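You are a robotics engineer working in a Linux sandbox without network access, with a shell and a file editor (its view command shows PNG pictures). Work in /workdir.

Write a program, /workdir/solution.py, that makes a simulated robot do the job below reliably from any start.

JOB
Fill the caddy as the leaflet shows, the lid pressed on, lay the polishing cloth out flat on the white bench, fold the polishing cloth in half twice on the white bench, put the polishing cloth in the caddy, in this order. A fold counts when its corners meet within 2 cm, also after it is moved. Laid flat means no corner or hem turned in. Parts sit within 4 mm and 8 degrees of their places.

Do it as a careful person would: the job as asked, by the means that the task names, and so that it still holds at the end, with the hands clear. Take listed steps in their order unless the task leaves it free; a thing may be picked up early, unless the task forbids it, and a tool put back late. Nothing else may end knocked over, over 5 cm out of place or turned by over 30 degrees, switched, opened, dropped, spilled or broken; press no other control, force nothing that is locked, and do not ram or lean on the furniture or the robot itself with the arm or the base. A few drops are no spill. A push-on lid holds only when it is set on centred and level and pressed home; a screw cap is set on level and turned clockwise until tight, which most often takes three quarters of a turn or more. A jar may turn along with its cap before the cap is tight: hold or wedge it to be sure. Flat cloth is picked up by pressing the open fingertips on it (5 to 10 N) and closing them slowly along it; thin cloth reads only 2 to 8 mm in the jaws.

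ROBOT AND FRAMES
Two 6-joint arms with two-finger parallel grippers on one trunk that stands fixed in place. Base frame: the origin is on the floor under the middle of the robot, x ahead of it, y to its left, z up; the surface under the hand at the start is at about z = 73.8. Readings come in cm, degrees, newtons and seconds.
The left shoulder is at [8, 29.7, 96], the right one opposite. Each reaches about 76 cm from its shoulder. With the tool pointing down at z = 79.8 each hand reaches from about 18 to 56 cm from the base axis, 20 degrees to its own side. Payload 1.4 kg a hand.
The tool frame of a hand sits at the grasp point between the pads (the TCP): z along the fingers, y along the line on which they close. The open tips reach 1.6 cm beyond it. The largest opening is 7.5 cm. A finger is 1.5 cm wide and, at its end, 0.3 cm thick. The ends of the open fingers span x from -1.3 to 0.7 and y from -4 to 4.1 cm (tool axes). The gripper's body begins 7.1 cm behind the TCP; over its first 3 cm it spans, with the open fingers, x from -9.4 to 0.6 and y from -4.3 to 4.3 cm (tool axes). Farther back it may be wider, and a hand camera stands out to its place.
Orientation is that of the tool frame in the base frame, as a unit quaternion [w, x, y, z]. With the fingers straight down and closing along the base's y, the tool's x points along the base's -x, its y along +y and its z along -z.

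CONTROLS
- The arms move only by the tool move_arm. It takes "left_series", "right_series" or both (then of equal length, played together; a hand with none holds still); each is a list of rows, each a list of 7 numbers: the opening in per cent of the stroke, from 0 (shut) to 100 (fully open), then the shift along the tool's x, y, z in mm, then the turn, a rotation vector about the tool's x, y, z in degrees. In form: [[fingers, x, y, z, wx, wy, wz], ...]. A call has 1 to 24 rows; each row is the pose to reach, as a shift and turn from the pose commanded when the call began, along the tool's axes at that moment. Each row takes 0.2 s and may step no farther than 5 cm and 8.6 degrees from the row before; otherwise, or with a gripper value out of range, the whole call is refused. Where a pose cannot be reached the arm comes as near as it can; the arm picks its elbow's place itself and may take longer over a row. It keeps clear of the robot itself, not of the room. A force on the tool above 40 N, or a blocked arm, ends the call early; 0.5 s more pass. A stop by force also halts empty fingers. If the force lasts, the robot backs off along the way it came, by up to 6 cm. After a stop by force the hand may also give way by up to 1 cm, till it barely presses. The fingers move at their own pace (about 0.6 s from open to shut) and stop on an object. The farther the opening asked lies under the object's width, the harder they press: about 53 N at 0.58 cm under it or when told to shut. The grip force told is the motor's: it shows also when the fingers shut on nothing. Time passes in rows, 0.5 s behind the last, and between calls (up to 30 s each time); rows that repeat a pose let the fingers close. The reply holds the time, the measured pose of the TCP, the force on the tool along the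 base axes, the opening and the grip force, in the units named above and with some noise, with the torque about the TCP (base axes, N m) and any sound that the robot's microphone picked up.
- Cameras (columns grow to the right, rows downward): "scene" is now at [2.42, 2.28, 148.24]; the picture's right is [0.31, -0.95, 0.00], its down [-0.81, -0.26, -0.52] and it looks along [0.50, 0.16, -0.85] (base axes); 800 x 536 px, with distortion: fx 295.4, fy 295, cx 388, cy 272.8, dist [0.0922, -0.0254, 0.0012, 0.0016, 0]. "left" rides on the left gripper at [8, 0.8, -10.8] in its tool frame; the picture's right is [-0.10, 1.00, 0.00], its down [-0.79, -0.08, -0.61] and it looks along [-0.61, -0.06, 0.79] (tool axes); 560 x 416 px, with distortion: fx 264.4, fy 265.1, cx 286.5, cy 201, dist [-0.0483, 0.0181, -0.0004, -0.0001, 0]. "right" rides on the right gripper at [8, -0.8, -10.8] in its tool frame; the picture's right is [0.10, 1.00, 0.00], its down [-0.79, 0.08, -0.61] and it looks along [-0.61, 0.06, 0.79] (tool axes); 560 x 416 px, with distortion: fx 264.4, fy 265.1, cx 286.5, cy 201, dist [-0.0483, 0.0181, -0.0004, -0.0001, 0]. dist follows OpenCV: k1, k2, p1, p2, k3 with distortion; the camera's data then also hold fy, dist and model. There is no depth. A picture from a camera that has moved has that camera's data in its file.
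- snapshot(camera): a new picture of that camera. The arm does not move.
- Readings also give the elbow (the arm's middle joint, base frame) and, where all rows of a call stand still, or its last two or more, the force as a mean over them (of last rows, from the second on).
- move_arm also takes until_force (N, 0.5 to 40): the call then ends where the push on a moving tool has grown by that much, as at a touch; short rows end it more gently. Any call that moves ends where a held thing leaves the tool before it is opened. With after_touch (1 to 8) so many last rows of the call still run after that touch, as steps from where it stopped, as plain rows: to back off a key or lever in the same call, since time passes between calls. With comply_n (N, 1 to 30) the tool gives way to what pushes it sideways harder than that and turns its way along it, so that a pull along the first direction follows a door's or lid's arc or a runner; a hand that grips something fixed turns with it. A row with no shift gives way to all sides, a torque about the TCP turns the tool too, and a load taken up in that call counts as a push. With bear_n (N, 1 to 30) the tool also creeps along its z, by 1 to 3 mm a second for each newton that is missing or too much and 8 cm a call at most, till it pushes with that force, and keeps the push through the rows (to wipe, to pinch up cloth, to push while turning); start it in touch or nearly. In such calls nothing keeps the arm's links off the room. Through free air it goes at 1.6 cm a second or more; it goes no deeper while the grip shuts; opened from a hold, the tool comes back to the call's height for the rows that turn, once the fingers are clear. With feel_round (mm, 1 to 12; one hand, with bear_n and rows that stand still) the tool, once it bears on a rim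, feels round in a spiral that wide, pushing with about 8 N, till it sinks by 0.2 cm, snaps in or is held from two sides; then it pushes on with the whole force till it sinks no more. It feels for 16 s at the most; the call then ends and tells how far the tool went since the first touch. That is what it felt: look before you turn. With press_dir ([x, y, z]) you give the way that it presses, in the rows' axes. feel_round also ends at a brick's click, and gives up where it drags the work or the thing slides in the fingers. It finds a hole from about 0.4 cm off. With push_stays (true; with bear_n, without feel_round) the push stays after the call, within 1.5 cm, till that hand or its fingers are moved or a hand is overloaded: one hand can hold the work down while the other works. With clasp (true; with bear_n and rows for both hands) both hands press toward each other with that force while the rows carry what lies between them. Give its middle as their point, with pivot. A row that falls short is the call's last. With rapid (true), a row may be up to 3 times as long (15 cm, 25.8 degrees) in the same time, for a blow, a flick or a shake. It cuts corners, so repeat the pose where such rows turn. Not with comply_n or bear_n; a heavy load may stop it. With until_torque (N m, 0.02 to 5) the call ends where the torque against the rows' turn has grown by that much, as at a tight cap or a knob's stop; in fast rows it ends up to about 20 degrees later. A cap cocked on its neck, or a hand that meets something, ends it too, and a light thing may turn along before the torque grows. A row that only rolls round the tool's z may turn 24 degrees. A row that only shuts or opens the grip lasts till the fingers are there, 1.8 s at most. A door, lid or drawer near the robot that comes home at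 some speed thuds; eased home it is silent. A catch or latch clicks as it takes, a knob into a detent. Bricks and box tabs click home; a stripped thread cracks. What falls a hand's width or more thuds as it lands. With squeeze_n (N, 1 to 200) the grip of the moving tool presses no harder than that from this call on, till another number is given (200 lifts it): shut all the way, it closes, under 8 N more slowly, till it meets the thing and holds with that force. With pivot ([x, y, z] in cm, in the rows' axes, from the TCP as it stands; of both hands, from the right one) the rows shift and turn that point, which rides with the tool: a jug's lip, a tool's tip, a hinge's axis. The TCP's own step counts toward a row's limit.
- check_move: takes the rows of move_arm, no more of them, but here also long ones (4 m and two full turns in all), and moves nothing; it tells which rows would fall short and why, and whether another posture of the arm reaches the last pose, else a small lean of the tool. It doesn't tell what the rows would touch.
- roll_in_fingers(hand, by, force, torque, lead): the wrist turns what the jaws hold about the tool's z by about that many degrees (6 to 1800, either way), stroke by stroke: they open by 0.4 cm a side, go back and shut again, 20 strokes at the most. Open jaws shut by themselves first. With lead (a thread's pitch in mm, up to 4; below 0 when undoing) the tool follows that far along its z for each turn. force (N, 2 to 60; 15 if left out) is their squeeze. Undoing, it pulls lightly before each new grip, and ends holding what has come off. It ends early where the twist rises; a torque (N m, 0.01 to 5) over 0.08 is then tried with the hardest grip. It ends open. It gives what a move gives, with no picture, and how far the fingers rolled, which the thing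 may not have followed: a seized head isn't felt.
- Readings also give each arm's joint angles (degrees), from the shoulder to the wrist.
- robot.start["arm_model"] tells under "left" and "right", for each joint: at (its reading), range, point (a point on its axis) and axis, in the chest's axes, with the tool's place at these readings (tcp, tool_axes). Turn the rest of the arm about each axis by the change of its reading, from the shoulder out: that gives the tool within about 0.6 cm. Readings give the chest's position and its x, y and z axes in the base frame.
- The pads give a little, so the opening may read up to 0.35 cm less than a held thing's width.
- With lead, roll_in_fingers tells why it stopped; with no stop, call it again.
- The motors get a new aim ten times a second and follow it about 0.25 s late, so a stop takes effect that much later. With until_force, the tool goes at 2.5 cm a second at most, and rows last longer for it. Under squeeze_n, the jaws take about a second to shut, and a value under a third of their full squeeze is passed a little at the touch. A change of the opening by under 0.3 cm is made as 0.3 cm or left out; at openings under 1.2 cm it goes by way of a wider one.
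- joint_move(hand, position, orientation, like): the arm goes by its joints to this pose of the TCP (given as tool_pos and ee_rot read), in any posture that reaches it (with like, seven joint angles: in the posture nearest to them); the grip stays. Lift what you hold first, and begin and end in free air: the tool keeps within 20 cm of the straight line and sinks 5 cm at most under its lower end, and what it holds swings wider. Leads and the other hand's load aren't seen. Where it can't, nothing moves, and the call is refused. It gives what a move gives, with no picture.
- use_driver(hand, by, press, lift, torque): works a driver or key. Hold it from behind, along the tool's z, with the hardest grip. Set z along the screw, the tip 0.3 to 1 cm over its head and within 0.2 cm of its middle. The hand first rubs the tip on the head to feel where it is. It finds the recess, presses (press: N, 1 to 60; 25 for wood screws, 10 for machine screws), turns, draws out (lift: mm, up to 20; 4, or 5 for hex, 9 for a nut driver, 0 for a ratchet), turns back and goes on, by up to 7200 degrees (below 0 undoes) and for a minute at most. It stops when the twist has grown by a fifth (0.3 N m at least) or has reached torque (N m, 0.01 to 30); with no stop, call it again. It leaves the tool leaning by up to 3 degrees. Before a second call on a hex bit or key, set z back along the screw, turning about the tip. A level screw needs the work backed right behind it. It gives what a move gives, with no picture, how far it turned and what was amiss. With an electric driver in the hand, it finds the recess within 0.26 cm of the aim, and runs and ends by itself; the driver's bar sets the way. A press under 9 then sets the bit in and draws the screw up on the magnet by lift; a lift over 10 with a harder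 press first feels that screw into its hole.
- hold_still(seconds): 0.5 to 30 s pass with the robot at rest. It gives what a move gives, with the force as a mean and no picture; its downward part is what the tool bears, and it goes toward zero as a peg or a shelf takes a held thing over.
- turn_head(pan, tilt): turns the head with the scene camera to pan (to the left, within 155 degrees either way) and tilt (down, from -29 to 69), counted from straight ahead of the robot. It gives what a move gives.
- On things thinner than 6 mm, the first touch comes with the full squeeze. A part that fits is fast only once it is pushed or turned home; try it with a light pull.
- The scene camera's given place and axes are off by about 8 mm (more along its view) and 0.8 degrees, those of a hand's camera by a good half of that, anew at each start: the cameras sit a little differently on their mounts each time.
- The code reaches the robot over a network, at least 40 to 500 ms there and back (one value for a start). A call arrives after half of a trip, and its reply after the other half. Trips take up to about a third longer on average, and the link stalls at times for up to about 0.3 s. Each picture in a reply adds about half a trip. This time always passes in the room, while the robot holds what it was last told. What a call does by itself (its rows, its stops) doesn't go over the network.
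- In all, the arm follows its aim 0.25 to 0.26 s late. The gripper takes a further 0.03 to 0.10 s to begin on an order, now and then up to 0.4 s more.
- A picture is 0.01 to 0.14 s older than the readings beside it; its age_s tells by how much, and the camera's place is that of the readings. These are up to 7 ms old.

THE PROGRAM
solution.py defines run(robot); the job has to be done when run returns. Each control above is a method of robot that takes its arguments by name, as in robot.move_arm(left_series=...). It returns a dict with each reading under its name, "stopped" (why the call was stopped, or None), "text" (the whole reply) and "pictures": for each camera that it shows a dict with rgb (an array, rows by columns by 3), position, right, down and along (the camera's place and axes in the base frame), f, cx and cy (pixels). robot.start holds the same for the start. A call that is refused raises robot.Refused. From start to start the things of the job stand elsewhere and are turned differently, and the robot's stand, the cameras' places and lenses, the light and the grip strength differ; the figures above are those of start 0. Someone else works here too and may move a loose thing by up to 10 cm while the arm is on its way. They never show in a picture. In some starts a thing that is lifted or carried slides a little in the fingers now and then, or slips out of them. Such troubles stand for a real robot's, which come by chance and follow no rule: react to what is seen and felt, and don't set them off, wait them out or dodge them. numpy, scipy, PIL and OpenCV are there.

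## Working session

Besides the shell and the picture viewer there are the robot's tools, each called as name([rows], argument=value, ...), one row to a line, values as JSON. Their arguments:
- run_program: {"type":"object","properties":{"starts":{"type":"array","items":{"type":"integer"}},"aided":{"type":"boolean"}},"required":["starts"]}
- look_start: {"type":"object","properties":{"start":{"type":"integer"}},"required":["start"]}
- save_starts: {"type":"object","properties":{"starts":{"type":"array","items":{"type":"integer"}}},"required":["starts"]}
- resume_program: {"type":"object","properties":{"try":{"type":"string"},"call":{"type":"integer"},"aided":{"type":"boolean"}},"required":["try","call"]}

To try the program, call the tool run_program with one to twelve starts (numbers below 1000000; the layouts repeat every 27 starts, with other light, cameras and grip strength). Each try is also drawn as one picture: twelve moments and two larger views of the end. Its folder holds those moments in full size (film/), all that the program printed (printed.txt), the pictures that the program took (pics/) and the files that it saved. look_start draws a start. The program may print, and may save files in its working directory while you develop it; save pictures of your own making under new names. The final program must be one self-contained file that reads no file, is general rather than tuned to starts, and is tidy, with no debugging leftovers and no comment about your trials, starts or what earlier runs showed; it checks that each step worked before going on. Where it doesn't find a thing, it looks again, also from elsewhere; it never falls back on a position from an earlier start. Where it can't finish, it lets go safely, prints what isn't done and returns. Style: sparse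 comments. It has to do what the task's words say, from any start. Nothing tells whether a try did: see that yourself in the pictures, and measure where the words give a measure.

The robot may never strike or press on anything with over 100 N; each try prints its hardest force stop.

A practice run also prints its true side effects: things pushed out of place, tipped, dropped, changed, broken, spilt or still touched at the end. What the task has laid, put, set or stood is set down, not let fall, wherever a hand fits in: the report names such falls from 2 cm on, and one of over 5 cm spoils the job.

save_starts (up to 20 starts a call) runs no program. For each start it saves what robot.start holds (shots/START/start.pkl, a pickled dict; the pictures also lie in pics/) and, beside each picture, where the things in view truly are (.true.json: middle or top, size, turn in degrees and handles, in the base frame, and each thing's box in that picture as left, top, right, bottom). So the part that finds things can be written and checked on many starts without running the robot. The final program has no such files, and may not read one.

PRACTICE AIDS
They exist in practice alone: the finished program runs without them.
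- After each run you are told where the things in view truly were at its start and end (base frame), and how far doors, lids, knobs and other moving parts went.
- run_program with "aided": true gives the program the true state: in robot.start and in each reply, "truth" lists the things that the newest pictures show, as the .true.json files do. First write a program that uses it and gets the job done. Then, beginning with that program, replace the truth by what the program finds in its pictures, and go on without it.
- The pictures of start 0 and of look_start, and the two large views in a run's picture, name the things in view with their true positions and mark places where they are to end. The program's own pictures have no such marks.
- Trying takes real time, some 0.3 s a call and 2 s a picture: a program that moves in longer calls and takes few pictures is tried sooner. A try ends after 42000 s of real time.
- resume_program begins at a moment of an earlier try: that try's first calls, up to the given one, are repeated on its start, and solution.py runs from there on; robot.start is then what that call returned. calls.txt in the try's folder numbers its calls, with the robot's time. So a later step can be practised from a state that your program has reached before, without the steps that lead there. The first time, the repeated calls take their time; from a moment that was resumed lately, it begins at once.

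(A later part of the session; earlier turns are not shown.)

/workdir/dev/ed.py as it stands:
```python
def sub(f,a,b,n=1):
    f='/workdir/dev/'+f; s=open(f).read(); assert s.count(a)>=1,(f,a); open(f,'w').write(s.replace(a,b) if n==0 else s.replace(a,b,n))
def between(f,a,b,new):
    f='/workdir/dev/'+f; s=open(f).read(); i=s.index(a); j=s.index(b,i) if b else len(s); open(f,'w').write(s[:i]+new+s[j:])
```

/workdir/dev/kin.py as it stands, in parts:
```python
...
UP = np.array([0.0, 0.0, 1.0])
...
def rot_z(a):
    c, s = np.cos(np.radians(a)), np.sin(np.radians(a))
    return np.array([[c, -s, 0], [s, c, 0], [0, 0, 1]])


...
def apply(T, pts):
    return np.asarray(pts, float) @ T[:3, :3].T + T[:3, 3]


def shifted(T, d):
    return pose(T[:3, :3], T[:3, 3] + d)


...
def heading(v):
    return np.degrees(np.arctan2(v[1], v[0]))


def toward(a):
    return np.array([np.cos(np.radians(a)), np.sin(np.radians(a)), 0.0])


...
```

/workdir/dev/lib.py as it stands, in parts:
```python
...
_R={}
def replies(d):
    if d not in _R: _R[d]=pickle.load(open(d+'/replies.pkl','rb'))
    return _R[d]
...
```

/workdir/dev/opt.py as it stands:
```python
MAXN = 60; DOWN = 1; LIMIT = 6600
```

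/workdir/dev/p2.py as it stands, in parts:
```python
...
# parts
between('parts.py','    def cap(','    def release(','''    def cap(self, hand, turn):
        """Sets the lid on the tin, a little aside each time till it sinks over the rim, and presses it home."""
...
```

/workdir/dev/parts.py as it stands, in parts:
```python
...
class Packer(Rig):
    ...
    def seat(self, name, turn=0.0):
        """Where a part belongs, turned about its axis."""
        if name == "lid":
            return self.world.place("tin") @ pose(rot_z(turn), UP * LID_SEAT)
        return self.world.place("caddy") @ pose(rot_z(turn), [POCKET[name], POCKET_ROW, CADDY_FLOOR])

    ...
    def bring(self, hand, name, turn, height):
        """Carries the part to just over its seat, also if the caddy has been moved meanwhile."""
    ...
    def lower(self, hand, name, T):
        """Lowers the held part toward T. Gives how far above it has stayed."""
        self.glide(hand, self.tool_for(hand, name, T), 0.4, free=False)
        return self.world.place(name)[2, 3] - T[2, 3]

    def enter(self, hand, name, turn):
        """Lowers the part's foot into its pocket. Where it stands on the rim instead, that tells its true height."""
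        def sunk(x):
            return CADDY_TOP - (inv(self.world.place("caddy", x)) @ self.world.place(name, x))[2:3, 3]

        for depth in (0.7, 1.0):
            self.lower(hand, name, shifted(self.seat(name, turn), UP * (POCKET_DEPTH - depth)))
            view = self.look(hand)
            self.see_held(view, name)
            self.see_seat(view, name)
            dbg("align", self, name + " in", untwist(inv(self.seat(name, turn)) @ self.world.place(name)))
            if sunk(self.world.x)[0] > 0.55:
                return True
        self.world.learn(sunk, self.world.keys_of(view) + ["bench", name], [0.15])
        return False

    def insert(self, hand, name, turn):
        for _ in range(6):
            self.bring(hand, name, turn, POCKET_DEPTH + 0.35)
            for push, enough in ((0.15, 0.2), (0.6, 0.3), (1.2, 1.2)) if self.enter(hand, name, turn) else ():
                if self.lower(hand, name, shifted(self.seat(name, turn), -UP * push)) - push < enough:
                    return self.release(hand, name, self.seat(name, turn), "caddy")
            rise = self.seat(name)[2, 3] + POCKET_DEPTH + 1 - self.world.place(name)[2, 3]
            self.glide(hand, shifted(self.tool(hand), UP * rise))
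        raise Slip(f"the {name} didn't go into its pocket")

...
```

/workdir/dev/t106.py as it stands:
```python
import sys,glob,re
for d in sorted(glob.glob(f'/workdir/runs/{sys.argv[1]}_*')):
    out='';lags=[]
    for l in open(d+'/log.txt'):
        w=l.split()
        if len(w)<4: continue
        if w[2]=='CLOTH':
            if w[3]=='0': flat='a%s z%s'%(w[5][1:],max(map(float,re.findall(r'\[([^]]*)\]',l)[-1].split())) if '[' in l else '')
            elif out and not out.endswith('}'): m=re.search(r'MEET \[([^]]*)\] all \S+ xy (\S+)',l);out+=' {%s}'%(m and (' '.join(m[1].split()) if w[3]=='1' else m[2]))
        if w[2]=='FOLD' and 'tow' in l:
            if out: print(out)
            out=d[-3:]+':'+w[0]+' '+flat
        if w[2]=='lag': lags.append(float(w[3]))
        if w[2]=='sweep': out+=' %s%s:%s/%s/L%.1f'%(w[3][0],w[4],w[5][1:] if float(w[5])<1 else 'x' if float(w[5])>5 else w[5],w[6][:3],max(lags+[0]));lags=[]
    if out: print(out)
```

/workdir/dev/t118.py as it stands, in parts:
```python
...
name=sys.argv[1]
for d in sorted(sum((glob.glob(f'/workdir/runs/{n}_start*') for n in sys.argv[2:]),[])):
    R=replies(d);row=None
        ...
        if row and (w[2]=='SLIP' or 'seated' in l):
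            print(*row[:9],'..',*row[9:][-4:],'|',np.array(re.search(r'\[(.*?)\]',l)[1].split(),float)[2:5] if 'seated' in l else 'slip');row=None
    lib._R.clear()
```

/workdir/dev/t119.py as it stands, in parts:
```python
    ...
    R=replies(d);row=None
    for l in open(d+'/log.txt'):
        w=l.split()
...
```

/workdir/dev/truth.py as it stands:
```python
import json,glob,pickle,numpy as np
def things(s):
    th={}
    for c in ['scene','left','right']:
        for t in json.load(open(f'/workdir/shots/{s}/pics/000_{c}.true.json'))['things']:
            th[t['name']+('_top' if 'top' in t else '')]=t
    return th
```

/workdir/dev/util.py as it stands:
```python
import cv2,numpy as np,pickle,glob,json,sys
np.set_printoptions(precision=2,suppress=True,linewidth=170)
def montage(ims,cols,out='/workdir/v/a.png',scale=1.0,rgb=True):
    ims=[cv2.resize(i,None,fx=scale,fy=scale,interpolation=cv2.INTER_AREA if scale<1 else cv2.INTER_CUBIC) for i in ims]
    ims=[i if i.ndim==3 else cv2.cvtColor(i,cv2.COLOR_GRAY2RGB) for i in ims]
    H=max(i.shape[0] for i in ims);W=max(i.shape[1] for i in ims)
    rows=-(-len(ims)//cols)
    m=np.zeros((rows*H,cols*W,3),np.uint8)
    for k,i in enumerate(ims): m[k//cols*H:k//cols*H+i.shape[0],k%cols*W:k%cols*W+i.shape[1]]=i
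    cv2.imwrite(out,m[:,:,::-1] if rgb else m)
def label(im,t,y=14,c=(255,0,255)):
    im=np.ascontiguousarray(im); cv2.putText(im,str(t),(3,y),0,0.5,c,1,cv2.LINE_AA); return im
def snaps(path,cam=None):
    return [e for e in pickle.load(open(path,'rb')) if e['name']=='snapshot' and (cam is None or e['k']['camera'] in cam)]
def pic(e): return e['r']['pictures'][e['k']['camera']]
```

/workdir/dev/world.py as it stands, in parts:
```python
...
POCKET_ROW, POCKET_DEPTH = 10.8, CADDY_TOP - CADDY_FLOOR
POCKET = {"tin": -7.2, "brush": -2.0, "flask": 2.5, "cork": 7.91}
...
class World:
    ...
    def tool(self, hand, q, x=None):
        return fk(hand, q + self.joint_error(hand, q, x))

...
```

View /workdir/v/a.png

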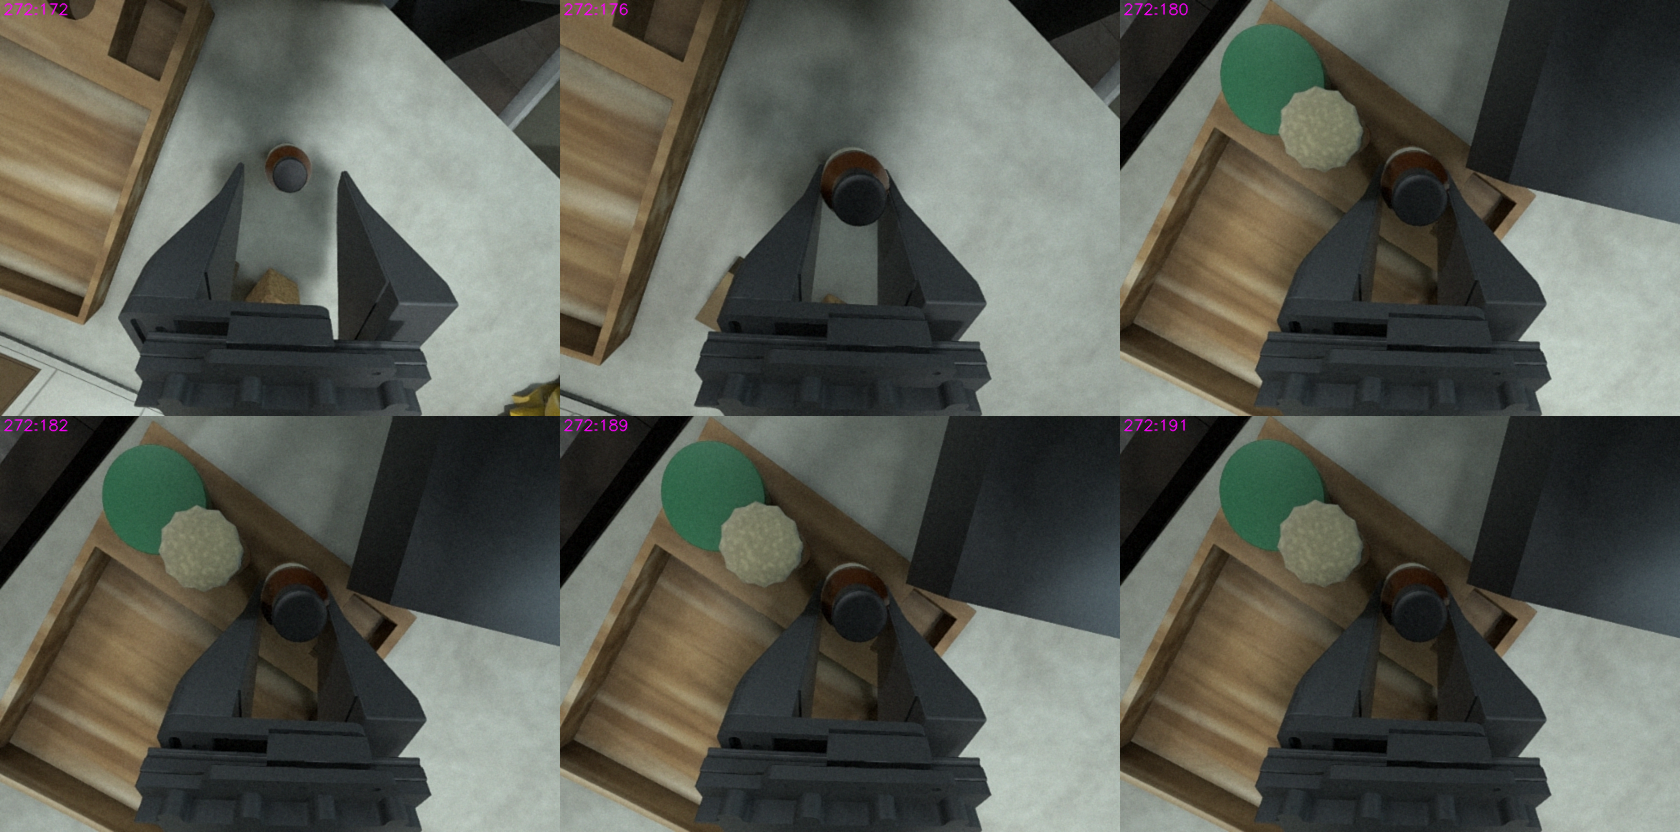

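```bash
cd /workdir/dev; python - <<'E'
from ed import *
sub('parts.py','''    def enter(self, hand, name, turn):
''','''    def enter(self, hand, name, turn, aside):
''')
sub('parts.py','''        for depth in (0.7, 1.0):
            self.lower(hand, name, shifted(self.seat(name, turn), UP * (POCKET_DEPTH - depth)))
''','''        if aside.any():
            self.lower(hand, name, shifted(self.seat(name, turn), aside + UP * (POCKET_DEPTH + 0.3)))
        for depth in (0.7, 1.0):
            self.lower(hand, name, shifted(self.seat(name, turn), aside + UP * (POCKET_DEPTH - depth)))
''')
sub('parts.py','''        for _ in range(6):
            self.bring(hand, name, turn, POCKET_DEPTH + 0.35)
            for push, enough in ((0.15, 0.2), (0.6, 0.3), (1.2, 1.2)) if self.enter(hand, name, turn) else ():
''','''        """Puts the part in its pocket; where it stays on the rim, tries again a little aside."""
        for aside, way in ((0, 0), (0, 0), (0.17, 0), (0.17, 180), (0.17, 90), (0.17, 270), (0.3, 0), (0.3, 180)):
            self.bring(hand, name, turn, POCKET_DEPTH + 0.35)
            entered = self.enter(hand, name, turn, toward(heading(self.tool(hand)[:3, 1]) + 90 + way) * aside)
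            for push, enough in ((0.15, 0.2), (0.6, 0.3), (1.2, 1.2)) if entered else ():
''')
E
cat > t122.py <<'E'
from lib import *
import lib,re
np.set_printoptions(precision=2,suppress=True,linewidth=220)
# estimated offset (tool axes) of a part once it is well in its pocket, and number of tries
for d in sorted(sum((glob.glob(f'/workdir/runs/{n}_start*') for n in sys.argv[1:]),[])):
    R=None;tries=0
    for l in open(d+'/log.txt'):
        w=l.split()
        if len(w)>8 and w[2]=='PLAN': name,hand,tilt=w[3],w[5],w[6];tries=0
        if len(w)>4 and w[2]=='align' and w[4]=='in':
            tries+=1
            e=np.array(re.search(r'\[(.*?)\]',l)[1].split(),float)
            if e[2]<1.85 and tries>4:
                R=R or replies(d);v=R[int(w[0])][2]['view']
                T=v['tools'][hand];a=heading(T[:3,1])+90
                C=v['things']['caddy'];p=v['things'][name][:3,3]-apply(C,[POCKET[name],POCKET_ROW,0])
                print(d[-12:],name,tilt,tries,(rot_z(-a)@p)[:2])
    lib._R.clear()
E
python t122.py 136 137 138 139
```

```text
136_start228 brush 42 9 [-0.19  0.  ]
136_start228 brush 42 11 [-0.25 -0.14]
136_start230 flask -24 5 [-0.01 -0.05]
136_start235 cork 12 7 [-0.13  0.02]
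136_start239 cork 0 5 [-0.05 -0.12]
137_start240 brush 34 6 [0.14 0.01]
137_start241 tin 42 6 [-0.09  0.03]
137_start242 brush 0 11 [0.17 0.1 ]
138_start258 cork -12 5 [-0.04 -0.04]
138_start259 brush 49 5 [-0.08  0.06]
138_start259 flask 34 5 [0.09 0.14]
138_start262 cork 12 9 [ 0.22 -0.06]
139_start255 cork 34 5 [-0.02  0.01]
139_start264 cork 0 5 [ 0.1  -0.17]
139_start272 flask -24 5 [-0.05 -0.01]
```

```bash
cd /workdir/dev; echo "MAXN = 60; DOWN = 1; LIMIT = 2300" > opt.py; grep -n "LIMIT" *.py | grep -v "^t[0-9]" | head -5; python build.py job opt
```

```text
c20.py:32:MAXN = 7; LIMIT = 1800
c21.py:40:MAXN = 7; LIMIT = 1500
c22.py:28:MAXN = 7; LIMIT = 1500; DOWN = 1
c23.py:18:MAXN = 7; LIMIT = 1800; DOWN = 1
c24.py:9:MAXN = 7; DOWN = 1; LIMIT = 1500
3372 lines
```

run_program(starts=[274,275,276,277,278,279,280,281,282,283,284,285], aided=true)

```text
start 274: the simulator could not run this start; take another

start 275: the simulator could not run this start; take another

start 276: the simulator could not run this start; take another

start 277: the simulator could not run this start; take another

start 278: the simulator could not run this start; take another

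start 279: the simulator could not run this start; take another

start 280: the simulator could not run this start; take another

start 281: the simulator could not run this start; take another

start 282: the simulator could not run this start; take another

start 283: the simulator could not run this start; take another

start 284: the simulator could not run this start; take another

start 285: the simulator could not run this start; take another
```

```bash
cd /workdir; ls runs | tail -15; df -h /workdir /tmp | cat; free -g; ls runs/140_start274 2>/dev/null; du -sh runs 2>/dev/null
```

```text
139_start271
139_start272
139_start273
140_start274
140_start275
140_start276
140_start277
140_start278
140_start279
140_start280
140_start281
140_start282
140_start283
140_start284
140_start285
Filesystem      Size  Used Avail Use% Mounted on
/dev/vda        252G   15G   67G  19% /
/dev/vda        252G   15G   67G  19% /
               total        used        free      shared  buff/cache   available
Mem:               3           0           3           0           0           3
Swap:              0           0           0
c215_top.jpg
c289_top.jpg
c334_top.jpg
log.txt
o009_bench.jpg
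o011_bench.jpg
pics
printed.txt
solution.py
state_brush.pkl
state_cork.pkl
state_flask.pkl
state_lid.pkl
state_s215.pkl
state_tin.pkl
12G	runs
```

```bash
cd /workdir; for d in runs/140_*; do echo "$d $(stat -c %y $d/log.txt | cut -c12-19) $(tail -1 $d/log.txt | cut -c1-70) | $(cat $d/printed.txt | tail -2 | cut -c1-100)"; done; ps aux --sort=-%mem | head -5 | cut -c1-150; uptime
```

```text
runs/140_start274 18:38:56 334 526s    route left 53 0.30 [2.6  1.16] | 
runs/140_start275 18:38:39 289 467s   lay -4.77 l [-3 21]>[37 21] roll -71>-70 tilt 24 bank 0 lea | 
runs/140_start276 18:38:58 397 589s    route right 52 0.30 [2.6  1.04] | 
runs/140_start277 18:38:47 338 580s touch left [ 0.1  -0.38  0.41] | 
runs/140_start278 18:39:12 403 576s   lay 6.85 l [-6 22]>[34 29] roll 108>95 tilt 0 bank 15 lean  | 
runs/140_start279 18:38:43 301 455s   pinch r 1.1/0 0.28 [135.  12.  -4.]  | 
runs/140_start280 18:38:43 254 467s     follow r n1 [-0.22  0.28 -0.4   0.17 -0.1  -0.12]  | 
runs/140_start281 18:38:51 333 510s   lay -5.47 l [-7 20]>[33 20] roll -91>-90 tilt 12 bank 0 lea | 
runs/140_start282 18:38:36 385 705s touch right [0.03 0.13 0.1 ] | 
runs/140_start283 18:39:19 311 542s   lay 14.01 l [ 3 24]>[36 30] roll -95>-91 tilt 12 bank -15 l | 
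runs/140_start284 18:38:58 407 538s    route right 37 0.80 [2.6 2.6] | 
runs/140_start285 18:38:53 291 490s    route left 52 0.30 [2.6  1.26] | 
USER       PID %CPU %MEM    VSZ   RSS TTY      STAT START   TIME COMMAND
root         1  0.3  0.4  69388 17624 ?        S<Ll Jan03  10:07 /process_api --firecracker-init --addr 0.0.0.0:2024 --max-ws-buffer-size 32768 --bloc
agent      449  0.0  0.1   6264  5216 ?        Ss   Jan03   0:02 bash /dev/fd/3
agent     3898  0.0  0.1   7112  4236 ?        R    18:39   0:00 ps aux --sort=-%mem
 18:39:30 up 1 day, 21:01,  0 users,  load average: 1.30, 2.53, 3.18
```

run_program(starts=[286,287,288,289,290,291,292,293,294,295,296,297], aided=true)

```text
start 286: the program ran to its end; ended at 1427 s after 796 calls; force stops 0; side effects: wk cloth is still touched; picture: runs/141_start286/film.png
truly, at the start (base frame, cm): caddy middle [54.6, -19.7, 75.1], turned 94.0 degrees; beeswax tin middle [45.6, 10.5, 75.8], turned 47.0 degrees; round wax brush middle [62.2, 10.4, 79.1], turned 76.0 degrees; small oil flask middle [38.2, 17.0, 77.8], turned -49.0 degrees; cork block middle [54.8, 17.3, 76.0], turned 5.0 degrees; tin lid middle [36.6, 6.4, 74.2], turned 66.0 degrees; polishing cloth middle [34.1, 40.9, 76.1], its own corners [[36.5, 37.6, 73.7], [43.2, 41.5, 75.5], [31.9, 44.9, 78.1], [22.1, 39.5, 73.7]], 18% lying open; white bench top [57.1, 13.8, 73.6], turned -76.0 degrees; caddy top [58.6, -19.4, 74.2], turned 94.0 degrees; brush stand middle [53.6, -0.5, 74.8], turned -76.0 degrees
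truly, at the end (base frame, cm): caddy middle [54.6, -19.7, 75.1], turned 94.0 degrees; round wax brush middle [44.0, -22.4, 79.7], turned 40.0 degrees; tin lid middle [44.2, -27.4, 78.3], turned 39.0 degrees; polishing cloth middle [41.0, 21.1, 73.9], its own corners [[54.8, 36.8, 73.7], [55.7, 7.6, 74.1], [28.0, 5.7, 75.2], [25.6, 34.7, 74.8]], 96% lying open; white bench top [57.1, 13.8, 73.6], turned -76.0 degrees; caddy top [58.6, -19.4, 74.2], turned 94.0 degrees; brush stand middle [53.6, -0.5, 74.8], turned -76.0 degrees
KeyError: 'time'
20:the tin wasn't where it had been seen tin@57 lid@83 brush@188 flask@298 428:the cork didn't go into its pocket cork@462 a20 a42 a76 a99 a99 672:the cloth's hem wasn't gripped a95 a84 a95 a94 real 2301s

start 287: the program ran to its end; ended at 149 s after 69 calls; force stops 0; side effects: none; picture: runs/141_start287/film.png
truly, at the start (base frame, cm): caddy middle [62.8, -28.1, 75.0], turned -90.0 degrees; beeswax tin middle [66.0, 17.3, 75.7], turned -127.0 degrees; round wax brush middle [62.2, 8.5, 79.0], turned 15.0 degrees; small oil flask middle [61.2, -2.3, 77.6], turned 81.0 degrees; cork block middle [52.9, 7.3, 75.9], turned 77.0 degrees; tin lid middle [79.2, -0.9, 74.0], turned 92.0 degrees; polishing cloth middle [60.3, 36.5, 75.8], its own corners [[64.3, 33.0, 73.6], [70.1, 40.2, 74.6], [59.9, 41.4, 78.6], [48.6, 32.5, 73.6]], 19% lying open; white bench top [75.2, 1.7, 73.5], turned -96.0 degrees; caddy top [58.8, -28.1, 74.1], turned -90.0 degrees; brush stand middle [66.9, -10.5, 74.7], turned -96.0 degrees
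truly, at the end (base frame, cm): caddy middle [62.8, -28.1, 75.0], turned -90.0 degrees; beeswax tin middle [73.6, -20.8, 76.3], turned -176.0 degrees; round wax brush middle [62.2, 8.5, 79.0], turned 15.0 degrees; small oil flask middle [61.2, -2.3, 77.6], turned 81.0 degrees; cork block middle [52.9, 7.3, 75.9], turned 77.0 degrees; tin lid middle [79.2, -0.9, 74.0], turned 92.0 degrees; polishing cloth middle [60.3, 36.5, 75.8], its own corners [[64.3, 33.0, 73.6], [70.1, 40.2, 74.6], [59.9, 41.4, 78.6], [48.6, 32.5, 73.6]], 19% lying open; white bench top [75.2, 1.7, 73.5], turned -96.0 degrees; caddy top [58.8, -28.1, 74.1], turned -90.0 degrees
Stopped, as the lid isn't in its place. Not packed: lid, brush, flask, cork, cloth.
can bring the lid to its place 60:no hand can bring the lid to its place 61:no hand can bring the lid to its place 62:no hand can bring the lid to its place 63:no hand can bring the lid to its place 64:no hand can bring the lid to its place 65:no hand can bring the lid to its place 66:no hand can bring the lid to its place 67:no hand can bring the lid to its place MEET [ 9.3 15.2] all 22.9 xy 22.8 real 246s

start 288: the program ran to its end; ended at 1127 s after 726 calls; force stops 0; side effects: wk cloth is still touched; picture: runs/141_start288/film.png
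truly, at the start (base frame, cm): caddy middle [28.1, -59.5, 76.4], turned -142.0 degrees; beeswax tin middle [43.5, -32.4, 77.1], turned -33.0 degrees; round wax brush middle [51.7, -34.7, 80.4], turned -126.0 degrees; small oil flask middle [33.0, -32.3, 79.1], turned -21.0 degrees; cork block middle [53.4, -48.4, 77.3], turned 43.0 degrees; tin lid middle [50.1, -24.4, 75.5], turned 141.0 degrees; polishing cloth middle [61.4, -2.0, 77.6], its own corners [[63.3, -5.7, 75.0], [71.6, -3.9, 76.4], [63.0, 3.1, 76.6], [49.0, -1.6, 75.0]], 17% lying open; white bench top [56.3, -39.1, 74.9], turned -126.0 degrees; caddy top [25.7, -56.4, 75.5], turned -142.0 degrees; brush stand middle [43.1, -45.6, 76.1], turned -126.0 degrees; sawdust sack middle [-9.1, -86.3, 84.1]
truly, at the end (base frame, cm): caddy middle [28.1, -59.5, 76.4], turned -142.0 degrees; beeswax tin middle [40.5, -63.5, 77.7], turned -75.0 degrees; round wax brush middle [36.3, -66.8, 81.0], turned -179.0 degrees; small oil flask middle [32.7, -69.6, 79.7], turned -124.0 degrees; cork block middle [28.7, -72.9, 77.9], turned 38.0 degrees; tin lid middle [40.5, -63.5, 79.6], turned 138.0 degrees; polishing cloth middle [55.2, -17.9, 98.9], its own corners [[51.9, -4.3, 108.9], [57.7, -32.1, 110.8], [59.0, -32.0, 84.8], [54.7, -5.2, 84.4]], 8% lying open; white bench top [56.3, -39.1, 74.9], turned -126.0 degrees; caddy top [25.7, -56.4, 75.5], turned -142.0 degrees; leaflet middle [71.0, -53.3, 88.2], turned -133.0 degrees; brush stand middle [43.1, -45.6, 76.1], turned -126.0 degrees
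KeyError: 'time'
tin@38 lid@171 brush@199 flask@231 cork@250 a16 a75 339:the cloth wasn't gripped a78 401:the cloth wasn't gripped a75 a39 a51 a47 a47 610:the cloth wasn't gripped a47 a66 a81 real 2358s

start 289: the program ran to its end; ended at 1026 s after 499 calls; force stops 0; side effects: none; picture: runs/141_start289/film.png
truly, at the start (base frame, cm): caddy middle [44.8, -38.7, 76.0], turned -86.0 degrees; beeswax tin middle [57.2, -14.7, 76.7], turned 81.0 degrees; round wax brush middle [58.4, -0.9, 80.0], turned -18.0 degrees; small oil flask middle [34.5, 8.4, 78.6], turned -97.0 degrees; cork block middle [37.7, -6.4, 76.9], turned -164.0 degrees; tin lid middle [46.6, -6.4, 75.0], turned 155.0 degrees; polishing cloth middle [42.0, 18.4, 76.9], its own corners [[45.0, 15.0, 74.6], [53.0, 18.5, 75.1], [42.2, 22.4, 77.7], [28.8, 17.0, 74.6]], 21% lying open; white bench top [56.6, -7.5, 74.5], turned -96.0 degrees; caddy top [40.8, -39.0, 75.1], turned -86.0 degrees; brush stand middle [48.4, -19.7, 75.7], turned -96.0 degrees
truly, at the end (base frame, cm): caddy middle [44.8, -38.7, 76.0], turned -86.0 degrees; beeswax tin middle [55.0, -30.8, 77.3], turned 65.0 degrees; round wax brush middle [55.5, -36.1, 80.6], turned -55.0 degrees; small oil flask middle [55.9, -40.5, 79.2], turned 136.0 degrees; cork block middle [56.2, -46.0, 77.5], turned 94.0 degrees; tin lid middle [55.0, -30.8, 79.2], turned 118.0 degrees; polishing cloth middle [41.8, -38.4, 75.6], its own corners [[34.7, -45.5, 75.8], [35.3, -46.1, 75.7], [34.8, -45.6, 75.2], [34.9, -44.8, 75.6]], 26% lying open; white bench top [56.6, -7.5, 74.5], turned -96.0 degrees; caddy top [40.8, -39.0, 75.1], turned -86.0 degrees
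tin@44 lid@72 brush@102 flask@129 cork@171 a21 a52 a95 a98 a99 a99 F50 G26 G26 v0.3 v0.6 G29 v0.6 v0.5 MEET [0.8 0.9] all 1.4 xy 1.4 real 2148s

start 290: the program ran to its end; ended at 1287 s after 595 calls; force stops 0; side effects: wk cloth is still touched; picture: runs/141_start290/film.png
truly, at the start (base frame, cm): caddy middle [54.7, -29.8, 75.2], turned -99.0 degrees; beeswax tin middle [55.5, 11.2, 75.9], turned 168.0 degrees; round wax brush middle [65.0, -6.9, 79.2], turned -145.0 degrees; small oil flask middle [67.5, 3.7, 77.8], turned -41.0 degrees; cork block middle [44.9, -8.5, 76.1], turned 156.0 degrees; tin lid middle [49.4, 1.6, 74.2], turned 81.0 degrees; polishing cloth middle [46.5, 22.4, 75.8], its own corners [[51.8, 20.7, 73.8], [56.8, 24.5, 76.4], [46.6, 27.8, 76.6], [34.5, 20.6, 73.8]], 21% lying open; white bench top [63.6, 0.8, 73.7], turned -89.0 degrees; caddy top [50.8, -29.2, 74.3], turned -99.0 degrees; brush stand middle [56.9, -12.3, 74.9], turned -89.0 degrees
truly, at the end (base frame, cm): caddy middle [54.7, -29.8, 75.2], turned -99.0 degrees; beeswax tin middle [66.5, -24.4, 76.5], turned 130.0 degrees; round wax brush middle [65.8, -29.4, 79.8], turned -163.0 degrees; small oil flask middle [65.1, -33.9, 78.4], turned -30.0 degrees; cork block middle [64.1, -39.2, 76.7], turned 81.0 degrees; tin lid middle [66.5, -24.4, 78.4], turned 43.0 degrees; polishing cloth middle [45.6, 14.4, 74.1], its own corners [[46.9, -0.7, 74.7], [57.2, 24.7, 74.5], [57.3, 25.1, 74.8], [46.7, -0.6, 75.1]], 49% lying open; white bench top [63.6, 0.8, 73.7], turned -89.0 degrees; caddy top [50.8, -29.2, 74.3], turned -99.0 degrees; brush stand middle [56.9, -13.1, 74.9], turned -85.0 degrees; leaflet middle [83.8, 2.8, 86.9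], turned -93.0 degrees
KeyError: 'time'
tin@45 lid@71 brush@106 flask@126 cork@148 a21 a53 a98 a98 F50 G26 G27 v0.1 v1.0 G30 v0.7 v1.8 402:the cloth doesn't lie neatly in the caddy a31 a50 a44 a96 a97 F50 real 2309s

start 291: the program ran to its end; ended at 892 s after 447 calls; force stops 0; side effects: none; picture: runs/141_start291/film.png
truly, at the start (base frame, cm): caddy middle [48.9, -29.8, 75.2], turned 85.0 degrees; beeswax tin middle [57.4, 13.4, 75.9], turned -168.0 degrees; round wax brush middle [56.5, -3.1, 79.2], turned -52.0 degrees; small oil flask middle [39.2, 1.6, 77.9], turned 110.0 degrees; cork block middle [48.6, -1.1, 76.1], turned -41.0 degrees; tin lid middle [36.3, 15.2, 74.3], turned 3.0 degrees; polishing cloth middle [41.7, 32.4, 76.0], its own corners [[44.0, 28.5, 73.8], [51.4, 32.6, 75.6], [41.0, 37.0, 75.1], [31.4, 27.8, 73.8]], 19% lying open; white bench top [59.1, 3.0, 73.8], turned -87.0 degrees; caddy top [52.8, -30.2, 74.3], turned 85.0 degrees; brush stand middle [52.9, -10.3, 74.9], turned -87.0 degrees
truly, at the end (base frame, cm): caddy middle [48.9, -29.9, 75.2], turned 84.0 degrees; beeswax tin middle [37.5, -36.0, 76.5], turned 146.0 degrees; round wax brush middle [38.0, -30.9, 79.8], turned -87.0 degrees; small oil flask middle [38.5, -26.3, 78.5], turned 114.0 degrees; cork block middle [38.9, -21.1, 76.7], turned -95.0 degrees; tin lid middle [37.5, -36.0, 78.4], turned -63.0 degrees; polishing cloth middle [53.9, -30.2, 74.8], its own corners [[59.9, -38.4, 74.8], [59.7, -37.6, 75.1], [59.4, -38.0, 75.1], [59.9, -38.2, 75.2]], 26% lying open; white bench top [59.1, 3.0, 73.8], turned -87.0 degrees; caddy top [52.9, -30.3, 74.3], turned 84.0 degrees
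tin@41 lid@63 brush@111 flask@131 cork@149 a19 a45 a78 a96 a95 F50 G25 G25 v0.1 v0.4 G29 v0.5 v0.9 MEET [0.4 0.5] all 0.9 xy 0.8 real 1852s

start 292: the program ran to its end; ended at 1078 s after 632 calls; force stops 0; side effects: wk cloth is still touched; picture: runs/141_start292/film.png
truly, at the start (base frame, cm): caddy middle [37.8, -38.7, 76.2], turned -92.0 degrees; beeswax tin middle [59.3, -17.8, 76.9], turned -5.0 degrees; round wax brush middle [40.4, -19.7, 80.2], turned 166.0 degrees; small oil flask middle [34.5, -13.6, 78.9], turned -110.0 degrees; cork block middle [64.3, 2.1, 77.1], turned 156.0 degrees; tin lid middle [40.7, 4.2, 75.3], turned -155.0 degrees; polishing cloth middle [47.4, 19.4, 77.4], its own corners [[50.7, 15.6, 74.8], [56.8, 23.1, 77.7], [46.9, 23.5, 77.2], [34.1, 18.7, 74.8]], 22% lying open; white bench top [58.3, -10.1, 74.7], turned -98.0 degrees; caddy top [33.8, -38.5, 75.3], turned -92.0 degrees; brush stand middle [49.7, -22.1, 75.9], turned -98.0 degrees
truly, at the end (base frame, cm): caddy middle [37.8, -38.7, 76.2], turned -92.0 degrees; beeswax tin middle [48.7, -31.9, 77.5], turned -27.0 degrees; round wax brush middle [48.8, -37.0, 80.8], turned 144.0 degrees; small oil flask middle [48.5, -41.4, 79.5], turned 158.0 degrees; cork block middle [48.3, -46.8, 77.7], turned 88.0 degrees; tin lid middle [48.7, -31.9, 79.4], turned 105.0 degrees; polishing cloth middle [49.9, 2.9, 75.7], its own corners [[56.3, -14.2, 76.2], [52.0, 1.1, 74.8], [39.5, 18.5, 78.0], [53.3, 1.5, 74.8]], 32% lying open; white bench top [58.3, -10.1, 74.7], turned -98.0 degrees; caddy top [33.8, -38.5, 75.3], turned -92.0 degrees; leaflet middle [77.9, -15.1, 88.0], turned -100.0 degrees
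KeyError: 'time'
tin@45 lid@79 brush@100 flask@119 cork@205 a21 a63 a98 F50 G25 G26 v1.4 v1.8 420:the cloth's corners don't meet a26 a39 a49 a51 589:the cloth wasn't where it had been seen a50 a34 real 2300s

start 293: the program ran to its end; ended at 1167 s after 546 calls; force stops 0; side effects: wk cloth is still touched; picture: runs/141_start293/film.png
truly, at the start (base frame, cm): caddy middle [40.2, -31.9, 75.1], turned -76.0 degrees; beeswax tin middle [32.4, -8.9, 75.8], turned 139.0 degrees; round wax brush middle [50.6, 0.8, 79.1], turned 162.0 degrees; small oil flask middle [23.0, -8.2, 77.8], turned -94.0 degrees; cork block middle [41.1, -1.0, 76.0], turned 49.0 degrees; tin lid middle [25.3, 3.2, 74.2], turned 42.0 degrees; polishing cloth middle [29.2, 25.9, 75.9], its own corners [[32.8, 21.6, 73.7], [36.8, 27.2, 74.3], [27.1, 28.2, 78.7], [17.3, 21.0, 73.7]], 22% lying open; white bench top [52.4, 2.7, 73.6], turned -84.0 degrees; caddy top [36.3, -32.8, 74.2], turned -76.0 degrees; brush stand middle [46.9, -11.0, 74.8], turned -84.0 degrees; leaflet middle [71.1, -2.4, 86.9], turned -88.0 degrees
truly, at the end (base frame, cm): caddy middle [40.2, -31.9, 75.1], turned -77.0 degrees; beeswax tin middle [49.0, -22.5, 76.4], turned 113.0 degrees; round wax brush middle [50.3, -27.3, 79.7], turned 137.0 degrees; small oil flask middle [51.3, -31.8, 78.4], turned 141.0 degrees; cork block middle [52.5, -37.0, 76.6], turned -78.0 degrees; tin lid middle [49.0, -22.5, 78.3], turned -15.0 degrees; polishing cloth middle [43.7, 15.5, 74.8], its own corners [[33.0, 30.2, 82.8], [59.3, 28.4, 74.5], [56.3, -0.6, 74.1], [29.1, 2.3, 75.5]], 93% lying open; white bench top [52.4, 2.7, 73.6], turned -84.0 degrees; brush stand middle [46.9, -11.0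, 74.8], turned -84.0 degrees; leaflet middle [71.1, -2.4, 86.9], turned -88.0 degrees
KeyError: 'time'
tin@38 lid@67 brush@116 flask@142 cork@164 a22 169:the cloth wasn't where it had been seen a22 a33 a59 a66 a79 a83 a97 a97 a98 444:the cloth lies badly for folding a98 a100 a100 a100 real 2302s

start 294: the program ran to its end; ended at 1247 s after 656 calls; force stops 0; side effects: wk cloth is still touched; picture: runs/141_start294/film.png
truly, at the start (base frame, cm): caddy middle [55.7, -30.8, 74.9], turned -94.0 degrees; beeswax tin middle [62.5, 6.9, 75.6], turned -14.0 degrees; round wax brush middle [51.8, 1.2, 78.9], turned 156.0 degrees; small oil flask middle [45.8, 6.7, 77.5], turned -110.0 degrees; cork block middle [42.5, -6.4, 75.8], turned -166.0 degrees; tin lid middle [60.6, -3.2, 73.9], turned 165.0 degrees; polishing cloth middle [38.9, 26.7, 75.4], its own corners [[41.6, 23.4, 73.5], [46.4, 29.5, 75.7], [38.6, 29.1, 80.0], [26.7, 23.9, 73.5]], 22% lying open; white bench top [62.0, 0.2, 73.4], turned -88.0 degrees; caddy top [51.7, -30.5, 74.0], turned -94.0 degrees; brush stand middle [55.6, -13.1, 74.6], turned -88.0 degrees
truly, at the end (base frame, cm): caddy middle [55.6, -30.8, 74.9], turned -94.0 degrees; beeswax tin middle [66.9, -24.5, 76.2], turned -58.0 degrees; round wax brush middle [66.7, -29.6, 79.5], turned 120.0 degrees; small oil flask middle [66.2, -34.2, 78.1], turned -106.0 degrees; cork block middle [65.8, -39.4, 76.4], turned 86.0 degrees; tin lid middle [66.9, -24.5, 78.1], turned 130.0 degrees; polishing cloth middle [47.2, 12.2, 74.2], its own corners [[58.0, -5.5, 74.0], [32.1, 1.8, 81.7], [35.9, 29.8, 74.2], [64.6, 22.8, 73.5]], 95% lying open; white bench top [62.0, 0.2, 73.4], turned -88.0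 degrees; brush stand middle [55.6, -13.1, 74.6], turned -88.0 degrees
KeyError: 'time'
tin@40 lid@68 brush@94 flask@123 cork@146 a22 a48 a97 a96 331:the cloth's hem wasn't gripped a96 a98 a98 F50 G26 G26 v1.8 v0.9 523:the cloth's corners don't meet a26 a44 a99 a99 real 2302s

start 295: the program ran to its end; ended at 1291 s after 701 calls; force stops 0; side effects: wk cloth is still touched; picture: runs/141_start295/film.png
truly, at the start (base frame, cm): caddy middle [55.5, -10.3, 75.3], turned -68.0 degrees; beeswax tin middle [47.1, 21.1, 76.0], turned -92.0 degrees; round wax brush middle [49.2, 6.9, 79.3], turned -82.0 degrees; small oil flask middle [53.1, 31.2, 78.0], turned 85.0 degrees; cork block middle [57.8, 18.7, 76.2], turned -178.0 degrees; tin lid middle [38.9, 32.1, 74.4], turned -63.0 degrees; polishing cloth middle [33.8, 46.8, 75.7], its own corners [[37.6, 44.6, 73.9], [41.2, 51.4, 75.3], [32.2, 49.4, 79.5], [23.4, 39.8, 73.9]], 25% lying open; white bench top [60.8, 22.2, 73.8], turned -76.0 degrees; caddy top [51.8, -11.8, 74.4], turned -68.0 degrees; brush stand middle [57.2, 8.0, 75.0], turned -76.0 degrees
truly, at the end (base frame, cm): caddy middle [55.5, -10.3, 75.3], turned -68.0 degrees; beeswax tin middle [62.9, 0.3, 76.6], turned -110.0 degrees; round wax brush middle [64.7, -4.5, 79.9], turned -101.0 degrees; small oil flask middle [66.4, -8.7, 78.6], turned 75.0 degrees; cork block middle [68.4, -13.8, 76.8], turned 112.0 degrees; tin lid middle [62.9, 0.3, 78.5], turned -143.0 degrees; polishing cloth middle [46.1, 15.7, 74.3], its own corners [[40.9, -2.2, 74.1], [63.5, 13.9, 73.9], [44.5, 35.2, 75.7], [30.0, 12.1, 74.7]], 76% lying open; white bench top [60.8, 22.2, 73.8], turned -76.0 degrees; caddy top [51.8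, -11.8, 74.4], turned -68.0 degrees; brush stand middle [59.0, 6.6, 75.0], turned -86.0 degrees; leaflet middle [78.7, 20.9, 87.1], turned -76.0 degrees
KeyError: 'time'
tin@45 lid@116 brush@148 flask@207 cork@254 a26 a38 a58 a33 a34 a39 a83 a95 a96 603:the cloth's hem wasn't gripped a96 a95 a95 685:the cloth wasn't where it had been seen a76 real 2300s

start 296: the program ran to its end; ended at 1246 s after 560 calls; force stops 0; side effects: none; picture: runs/141_start296/film.png
truly, at the start (base frame, cm): caddy middle [42.2, -24.4, 74.8], turned -91.0 degrees; beeswax tin middle [62.1, 17.8, 75.5], turned -78.0 degrees; round wax brush middle [69.2, -3.2, 78.8], turned -22.0 degrees; small oil flask middle [35.1, 2.4, 77.5], turned 157.0 degrees; cork block middle [51.9, 9.9, 75.7], turned 74.0 degrees; tin lid middle [63.3, 1.6, 73.9], turned -91.0 degrees; polishing cloth middle [44.7, 38.6, 75.9], its own corners [[48.3, 34.2, 73.4], [55.5, 38.8, 74.5], [44.3, 43.8, 76.1], [32.5, 37.0, 73.4]], 19% lying open; white bench top [63.0, 4.8, 73.3], turned -99.0 degrees; caddy top [38.2, -24.3, 73.9], turned -91.0 degrees; brush stand middle [54.1, -6.9, 74.5], turned -99.0 degrees
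truly, at the end (base frame, cm): caddy middle [42.4, -24.4, 74.8], turned -91.0 degrees; beeswax tin middle [53.5, -17.5, 76.1], turned -119.0 degrees; round wax brush middle [53.3, -22.6, 79.4], turned -36.0 degrees; small oil flask middle [53.1, -27.1, 78.1], turned 60.0 degrees; cork block middle [53.0, -32.7, 76.3], turned 89.0 degrees; tin lid middle [53.5, -17.5, 78.0], turned -102.0 degrees; polishing cloth middle [38.6, -24.2, 74.3], its own corners [[43.8, -32.2, 74.9], [44.1, -32.5, 74.5], [44.3, -32.6, 74.4], [44.3, -32.4, 74.1]], 27% lying open; white bench top [63.0, 4.8, 73.3], turned -99.0 degrees; caddy top [38.4, -24.3, 73.9], turned -91.0 degrees
tin@43 lid@69 89:the place for the brush wasn't reached brush@120 flask@141 cork@169 a21 a45 a70 a89 a98 a98 394:the cloth's hem wasn't gripped a98 a98 F50 G26 G26 v0.5 v1.1 G29 v0.6 v0.4 MEET [0.6 0.4] all 1.0 xy 0.6 real 2293s

start 297: the program ran to its end; ended at 1328 s after 657 calls; force stops 0; side effects: none; picture: runs/141_start297/film.png
truly, at the start (base frame, cm): caddy middle [46.2, -12.1, 75.0], turned -82.0 degrees; beeswax tin middle [56.1, 29.7, 75.7], turned 144.0 degrees; round wax brush middle [44.3, 9.9, 79.0], turned -113.0 degrees; small oil flask middle [62.3, 19.0, 77.6], turned -163.0 degrees; cork block middle [32.2, 19.9, 75.9], turned 8.0 degrees; tin lid middle [47.4, 19.7, 74.0], turned -8.0 degrees; polishing cloth middle [40.2, 47.3, 75.5], its own corners [[43.9, 43.3, 73.5], [48.3, 48.9, 75.3], [37.1, 49.9, 78.3], [27.5, 44.0, 73.5]], 22% lying open; white bench top [57.0, 19.7, 73.5], turned -81.0 degrees; caddy top [42.2, -12.6, 74.0], turned -82.0 degrees; brush stand middle [52.2, 5.8, 74.7], turned -81.0 degrees; leaflet middle [76.8, 28.8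, 86.7], turned -86.0 degrees
truly, at the end (base frame, cm): caddy middle [46.2, -12.2, 75.0], turned -82.0 degrees; beeswax tin middle [56.1, -3.7, 76.3], turned 106.0 degrees; round wax brush middle [56.6, -8.7, 79.6], turned -137.0 degrees; small oil flask middle [57.3, -13.3, 78.2], turned -157.0 degrees; cork block middle [57.9, -18.6, 76.5], turned -83.0 degrees; tin lid middle [56.1, -3.7, 78.1], turned -80.0 degrees; polishing cloth middle [41.0, 21.1, 73.8], its own corners [[47.9, 35.6, 73.5], [45.9, 36.7, 73.6], [49.2, 7.7, 73.5], [48.3, 6.4, 75.1]], 52% lying open; white bench top [57.0, 19.7, 73.5], turned -81.0 degrees; caddy top [42.3, -12.7, 74.0], turned -82.0 degrees; brush stand middle [52.8, 5.2, 74.7], turned -90.0 degrees; leaflet middle [76.8, 28.8, 86.7], turned -86.0 degrees
KeyError: 'time'
tin@48 52:the lid has moved lid@92 brush@118 flask@157 cork@188 a24 a32 a70 a99 a98 a98 F51 453:the cloth's hem wasn't gripped F43 a57 a99 a99 a97 F50 real 2301s
```

```bash
cd /workdir/dev; ls /workdir/shots | tr '\n' ' '; echo; for d in /workdir/runs/*_start*; do s=${d##*start}; if [ $((s%27)) = 17 ]; then echo "$d $(grep -m1 'track None lid' $d/log.txt 2>/dev/null | cut -c1-90)"; fi; done; python t106.py 141 | cut -c1-220; sed -n 1,75p kin.py
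```

```text
0 1 10 107 11 12 125 13 134 14 15 16 17 18 19 2 20 21 22 23 24 25 26 27 28 29 3 30 31 32 33 34 35 36 37 38 39 4 44 45 5 50 52 53 56 6 7 71 72 77 79 8 80 9 98 99 
/workdir/runs/007_start17 
/workdir/runs/066_start17 8 10s   track None lid 0.93 [79.47 -0.85 74.08] False
/workdir/runs/070_start71 8 10s   track None lid 0.94 [78.87 -0.76 73.89] False
/workdir/runs/136_start233 7 6s   track None lid 0.94 [57.75 -8.9  74.03] False
/workdir/runs/138_start260 7 5s   track None lid 0.94 [80.02 -0.33 72.97] False
/workdir/runs/141_start287 7 5s   track None lid 0.92 [79.88 -0.81 74.33] False
286:590 a.99 z1.5 r15:.21/1.5/L0.7 l15:x/0.6/L0.7 l10:.00/0.6/L0.7 l22:.00/0.6/L0.4 l18:.00/0.6/L0.4
289:325 a.99 z2.1 l15:x/0.0/L0.1 l10:x/0.0/L0.0 l22:.20/0.0/L0.0 r15:.20/1.7/L0.2 {0.6 0.8} l15:.28/1.7/L0.2 {1.3} r15:.47/2.2/L0.8 {1.4}
290:257 a.98 z1.5 l15:.22/1.2/L0.0 r15:.20/1.3/L0.3 {0.5 0.8} l15:.25/0.9/L0.4 {1.1} r15:.45/1.6/L0.7 {3.7}
290:510 a.97 z1.7 l15:.20/1.4/L1.4 r15:.20/1.4/L0.1 {0.6 0.5} l15:.22/1.3/L0.7
291:302 a.95 z1.6 l15:.20/0.8/L1.1 r15:.20/1.5/L0.5 {0.6 0.4} l15:.31/1.6/L0.6 {0.5} r15:.48/2.0/L0.8 {0.8}
292:299 a.98 z1.8 r15:.19/1.5/L0.1 l15:x/0.0/L0.0 l10:x/0.0/L0.2 l22:.26/0.0/L0.3 {2.1 0.9} l15:.29/2.3/L0.3 {1.9}
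293:502 a.00 z1.0 l15:x/0.1/L4.0 l10:.20/1.6/L0.5
294:256 a.96 z1.5 r15:.20/1.0/L0.1 l15:x/0.0/L3.5 l10:x/0.0/L2.6 l22:.00/0.0/L2.5 l18:.00/0.5/L0.7
294:394 a.98 z1.6 r15:.20/1.2/L0.0 l15:x/0.0/L0.2 l10:x/0.2/L0.2 l22:.24/1.6/L0.4 {1.9 1.3} l15:.28/1.5/L0.0 {1.5}
294:613 a.99 z0.7 r15:.20/1.2/L0.3 l15:x/0.0/L3.3 l10:x/0.0/L3.0
295:528 a.96 z1.9 l15:x/0.0/L0.3 l10:x/0.0/L0.0 l22:.00/0.0/L1.2 l18:.00/0.0/L1.2
295:636 a.95 z1.9 r15:.00/0.8/L0.0 r10:x/0.0/L0.1 r22:.00/0.0/L0.4
296:334 a.98 z2.5 l15:x/0.2/L0.0 l10:x/0.3/L0.0 l22:.00/0.5/L0.0 l18:.00/0.5/L0.0
296:405 a.98 z2.5 r15:.22/1.5/L1.1 l15:x/0.7/L0.1 l10:.19/0.6/L0.2 {1.6 1.7} l15:.26/1.8/L0.3 {1.1} r15:.48/3.2/L1.6 {0.6}
297:329 a.98 z0.3 l15:.20/1.9/L1.5 r15:.20/1.8/L0.7 {2.3 1.5} l15:x/0.3/L1.0 l10:.20/0.5/L0.9 l22:.14/0.0/L0.4 l18:.20/0.5/L0.8 {0.9 1.5}
297:586 a.97 z0.2 r15:1.26/1.3/L0.8 r10:.20/1.4/L0.8 l15:.20/1.7/L0.4 {2.3 2.2}
import contextlib
import itertools
from collections import namedtuple
from operator import itemgetter

import numpy as np
import cv2
from scipy import ndimage, spatial
from scipy.spatial.transform import Rotation

HANDS = ("left", "right")
SIDE = {"left": 1.0, "right": -1.0}
OTHER = {"left": "right", "right": "left"}
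UP = np.array([0.0, 0.0, 1.0])
LEVEL = np.array([1.0, 1.0, 0.0])
by_score = itemgetter(0)


# ---------------------------------------------------------------- geometry

def unit(v):
    v = np.asarray(v, float)
    return v / np.maximum(np.linalg.norm(v, axis=-1, keepdims=True), 1e-9)


def norm(v):
    return np.linalg.norm(v, axis=-1)


def rot_x(a):
    c, s = np.cos(np.radians(a)), np.sin(np.radians(a))
    return np.array([[1, 0, 0], [0, c, -s], [0, s, c]])


def rot_y(a):
    c, s = np.cos(np.radians(a)), np.sin(np.radians(a))
    return np.array([[c, 0, s], [0, 1, 0], [-s, 0, c]])


def rot_z(a):
    c, s = np.cos(np.radians(a)), np.sin(np.radians(a))
    return np.array([[c, -s, 0], [s, c, 0], [0, 0, 1]])


def rot_vec(v):
    return cv2.Rodrigues(np.radians(np.asarray(v, float)))[0]


def turn_of(R):
    return np.degrees(Rotation.from_matrix(R).as_rotvec())


def pose(R=None, p=(0, 0, 0)):
    T = np.eye(4)
    if R is not None:
        T[:3, :3] = R
    T[:3, 3] = p
    return T


def inv(T):
    return pose(T[:3, :3].T, -T[:3, :3].T @ T[:3, 3])


def apply(T, pts):
    return np.asarray(pts, float) @ T[:3, :3].T + T[:3, 3]


def shifted(T, d):
    return pose(T[:3, :3], T[:3, 3] + d)


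def twist(v):
    return pose(rot_vec(v[3:]), v[:3])
```

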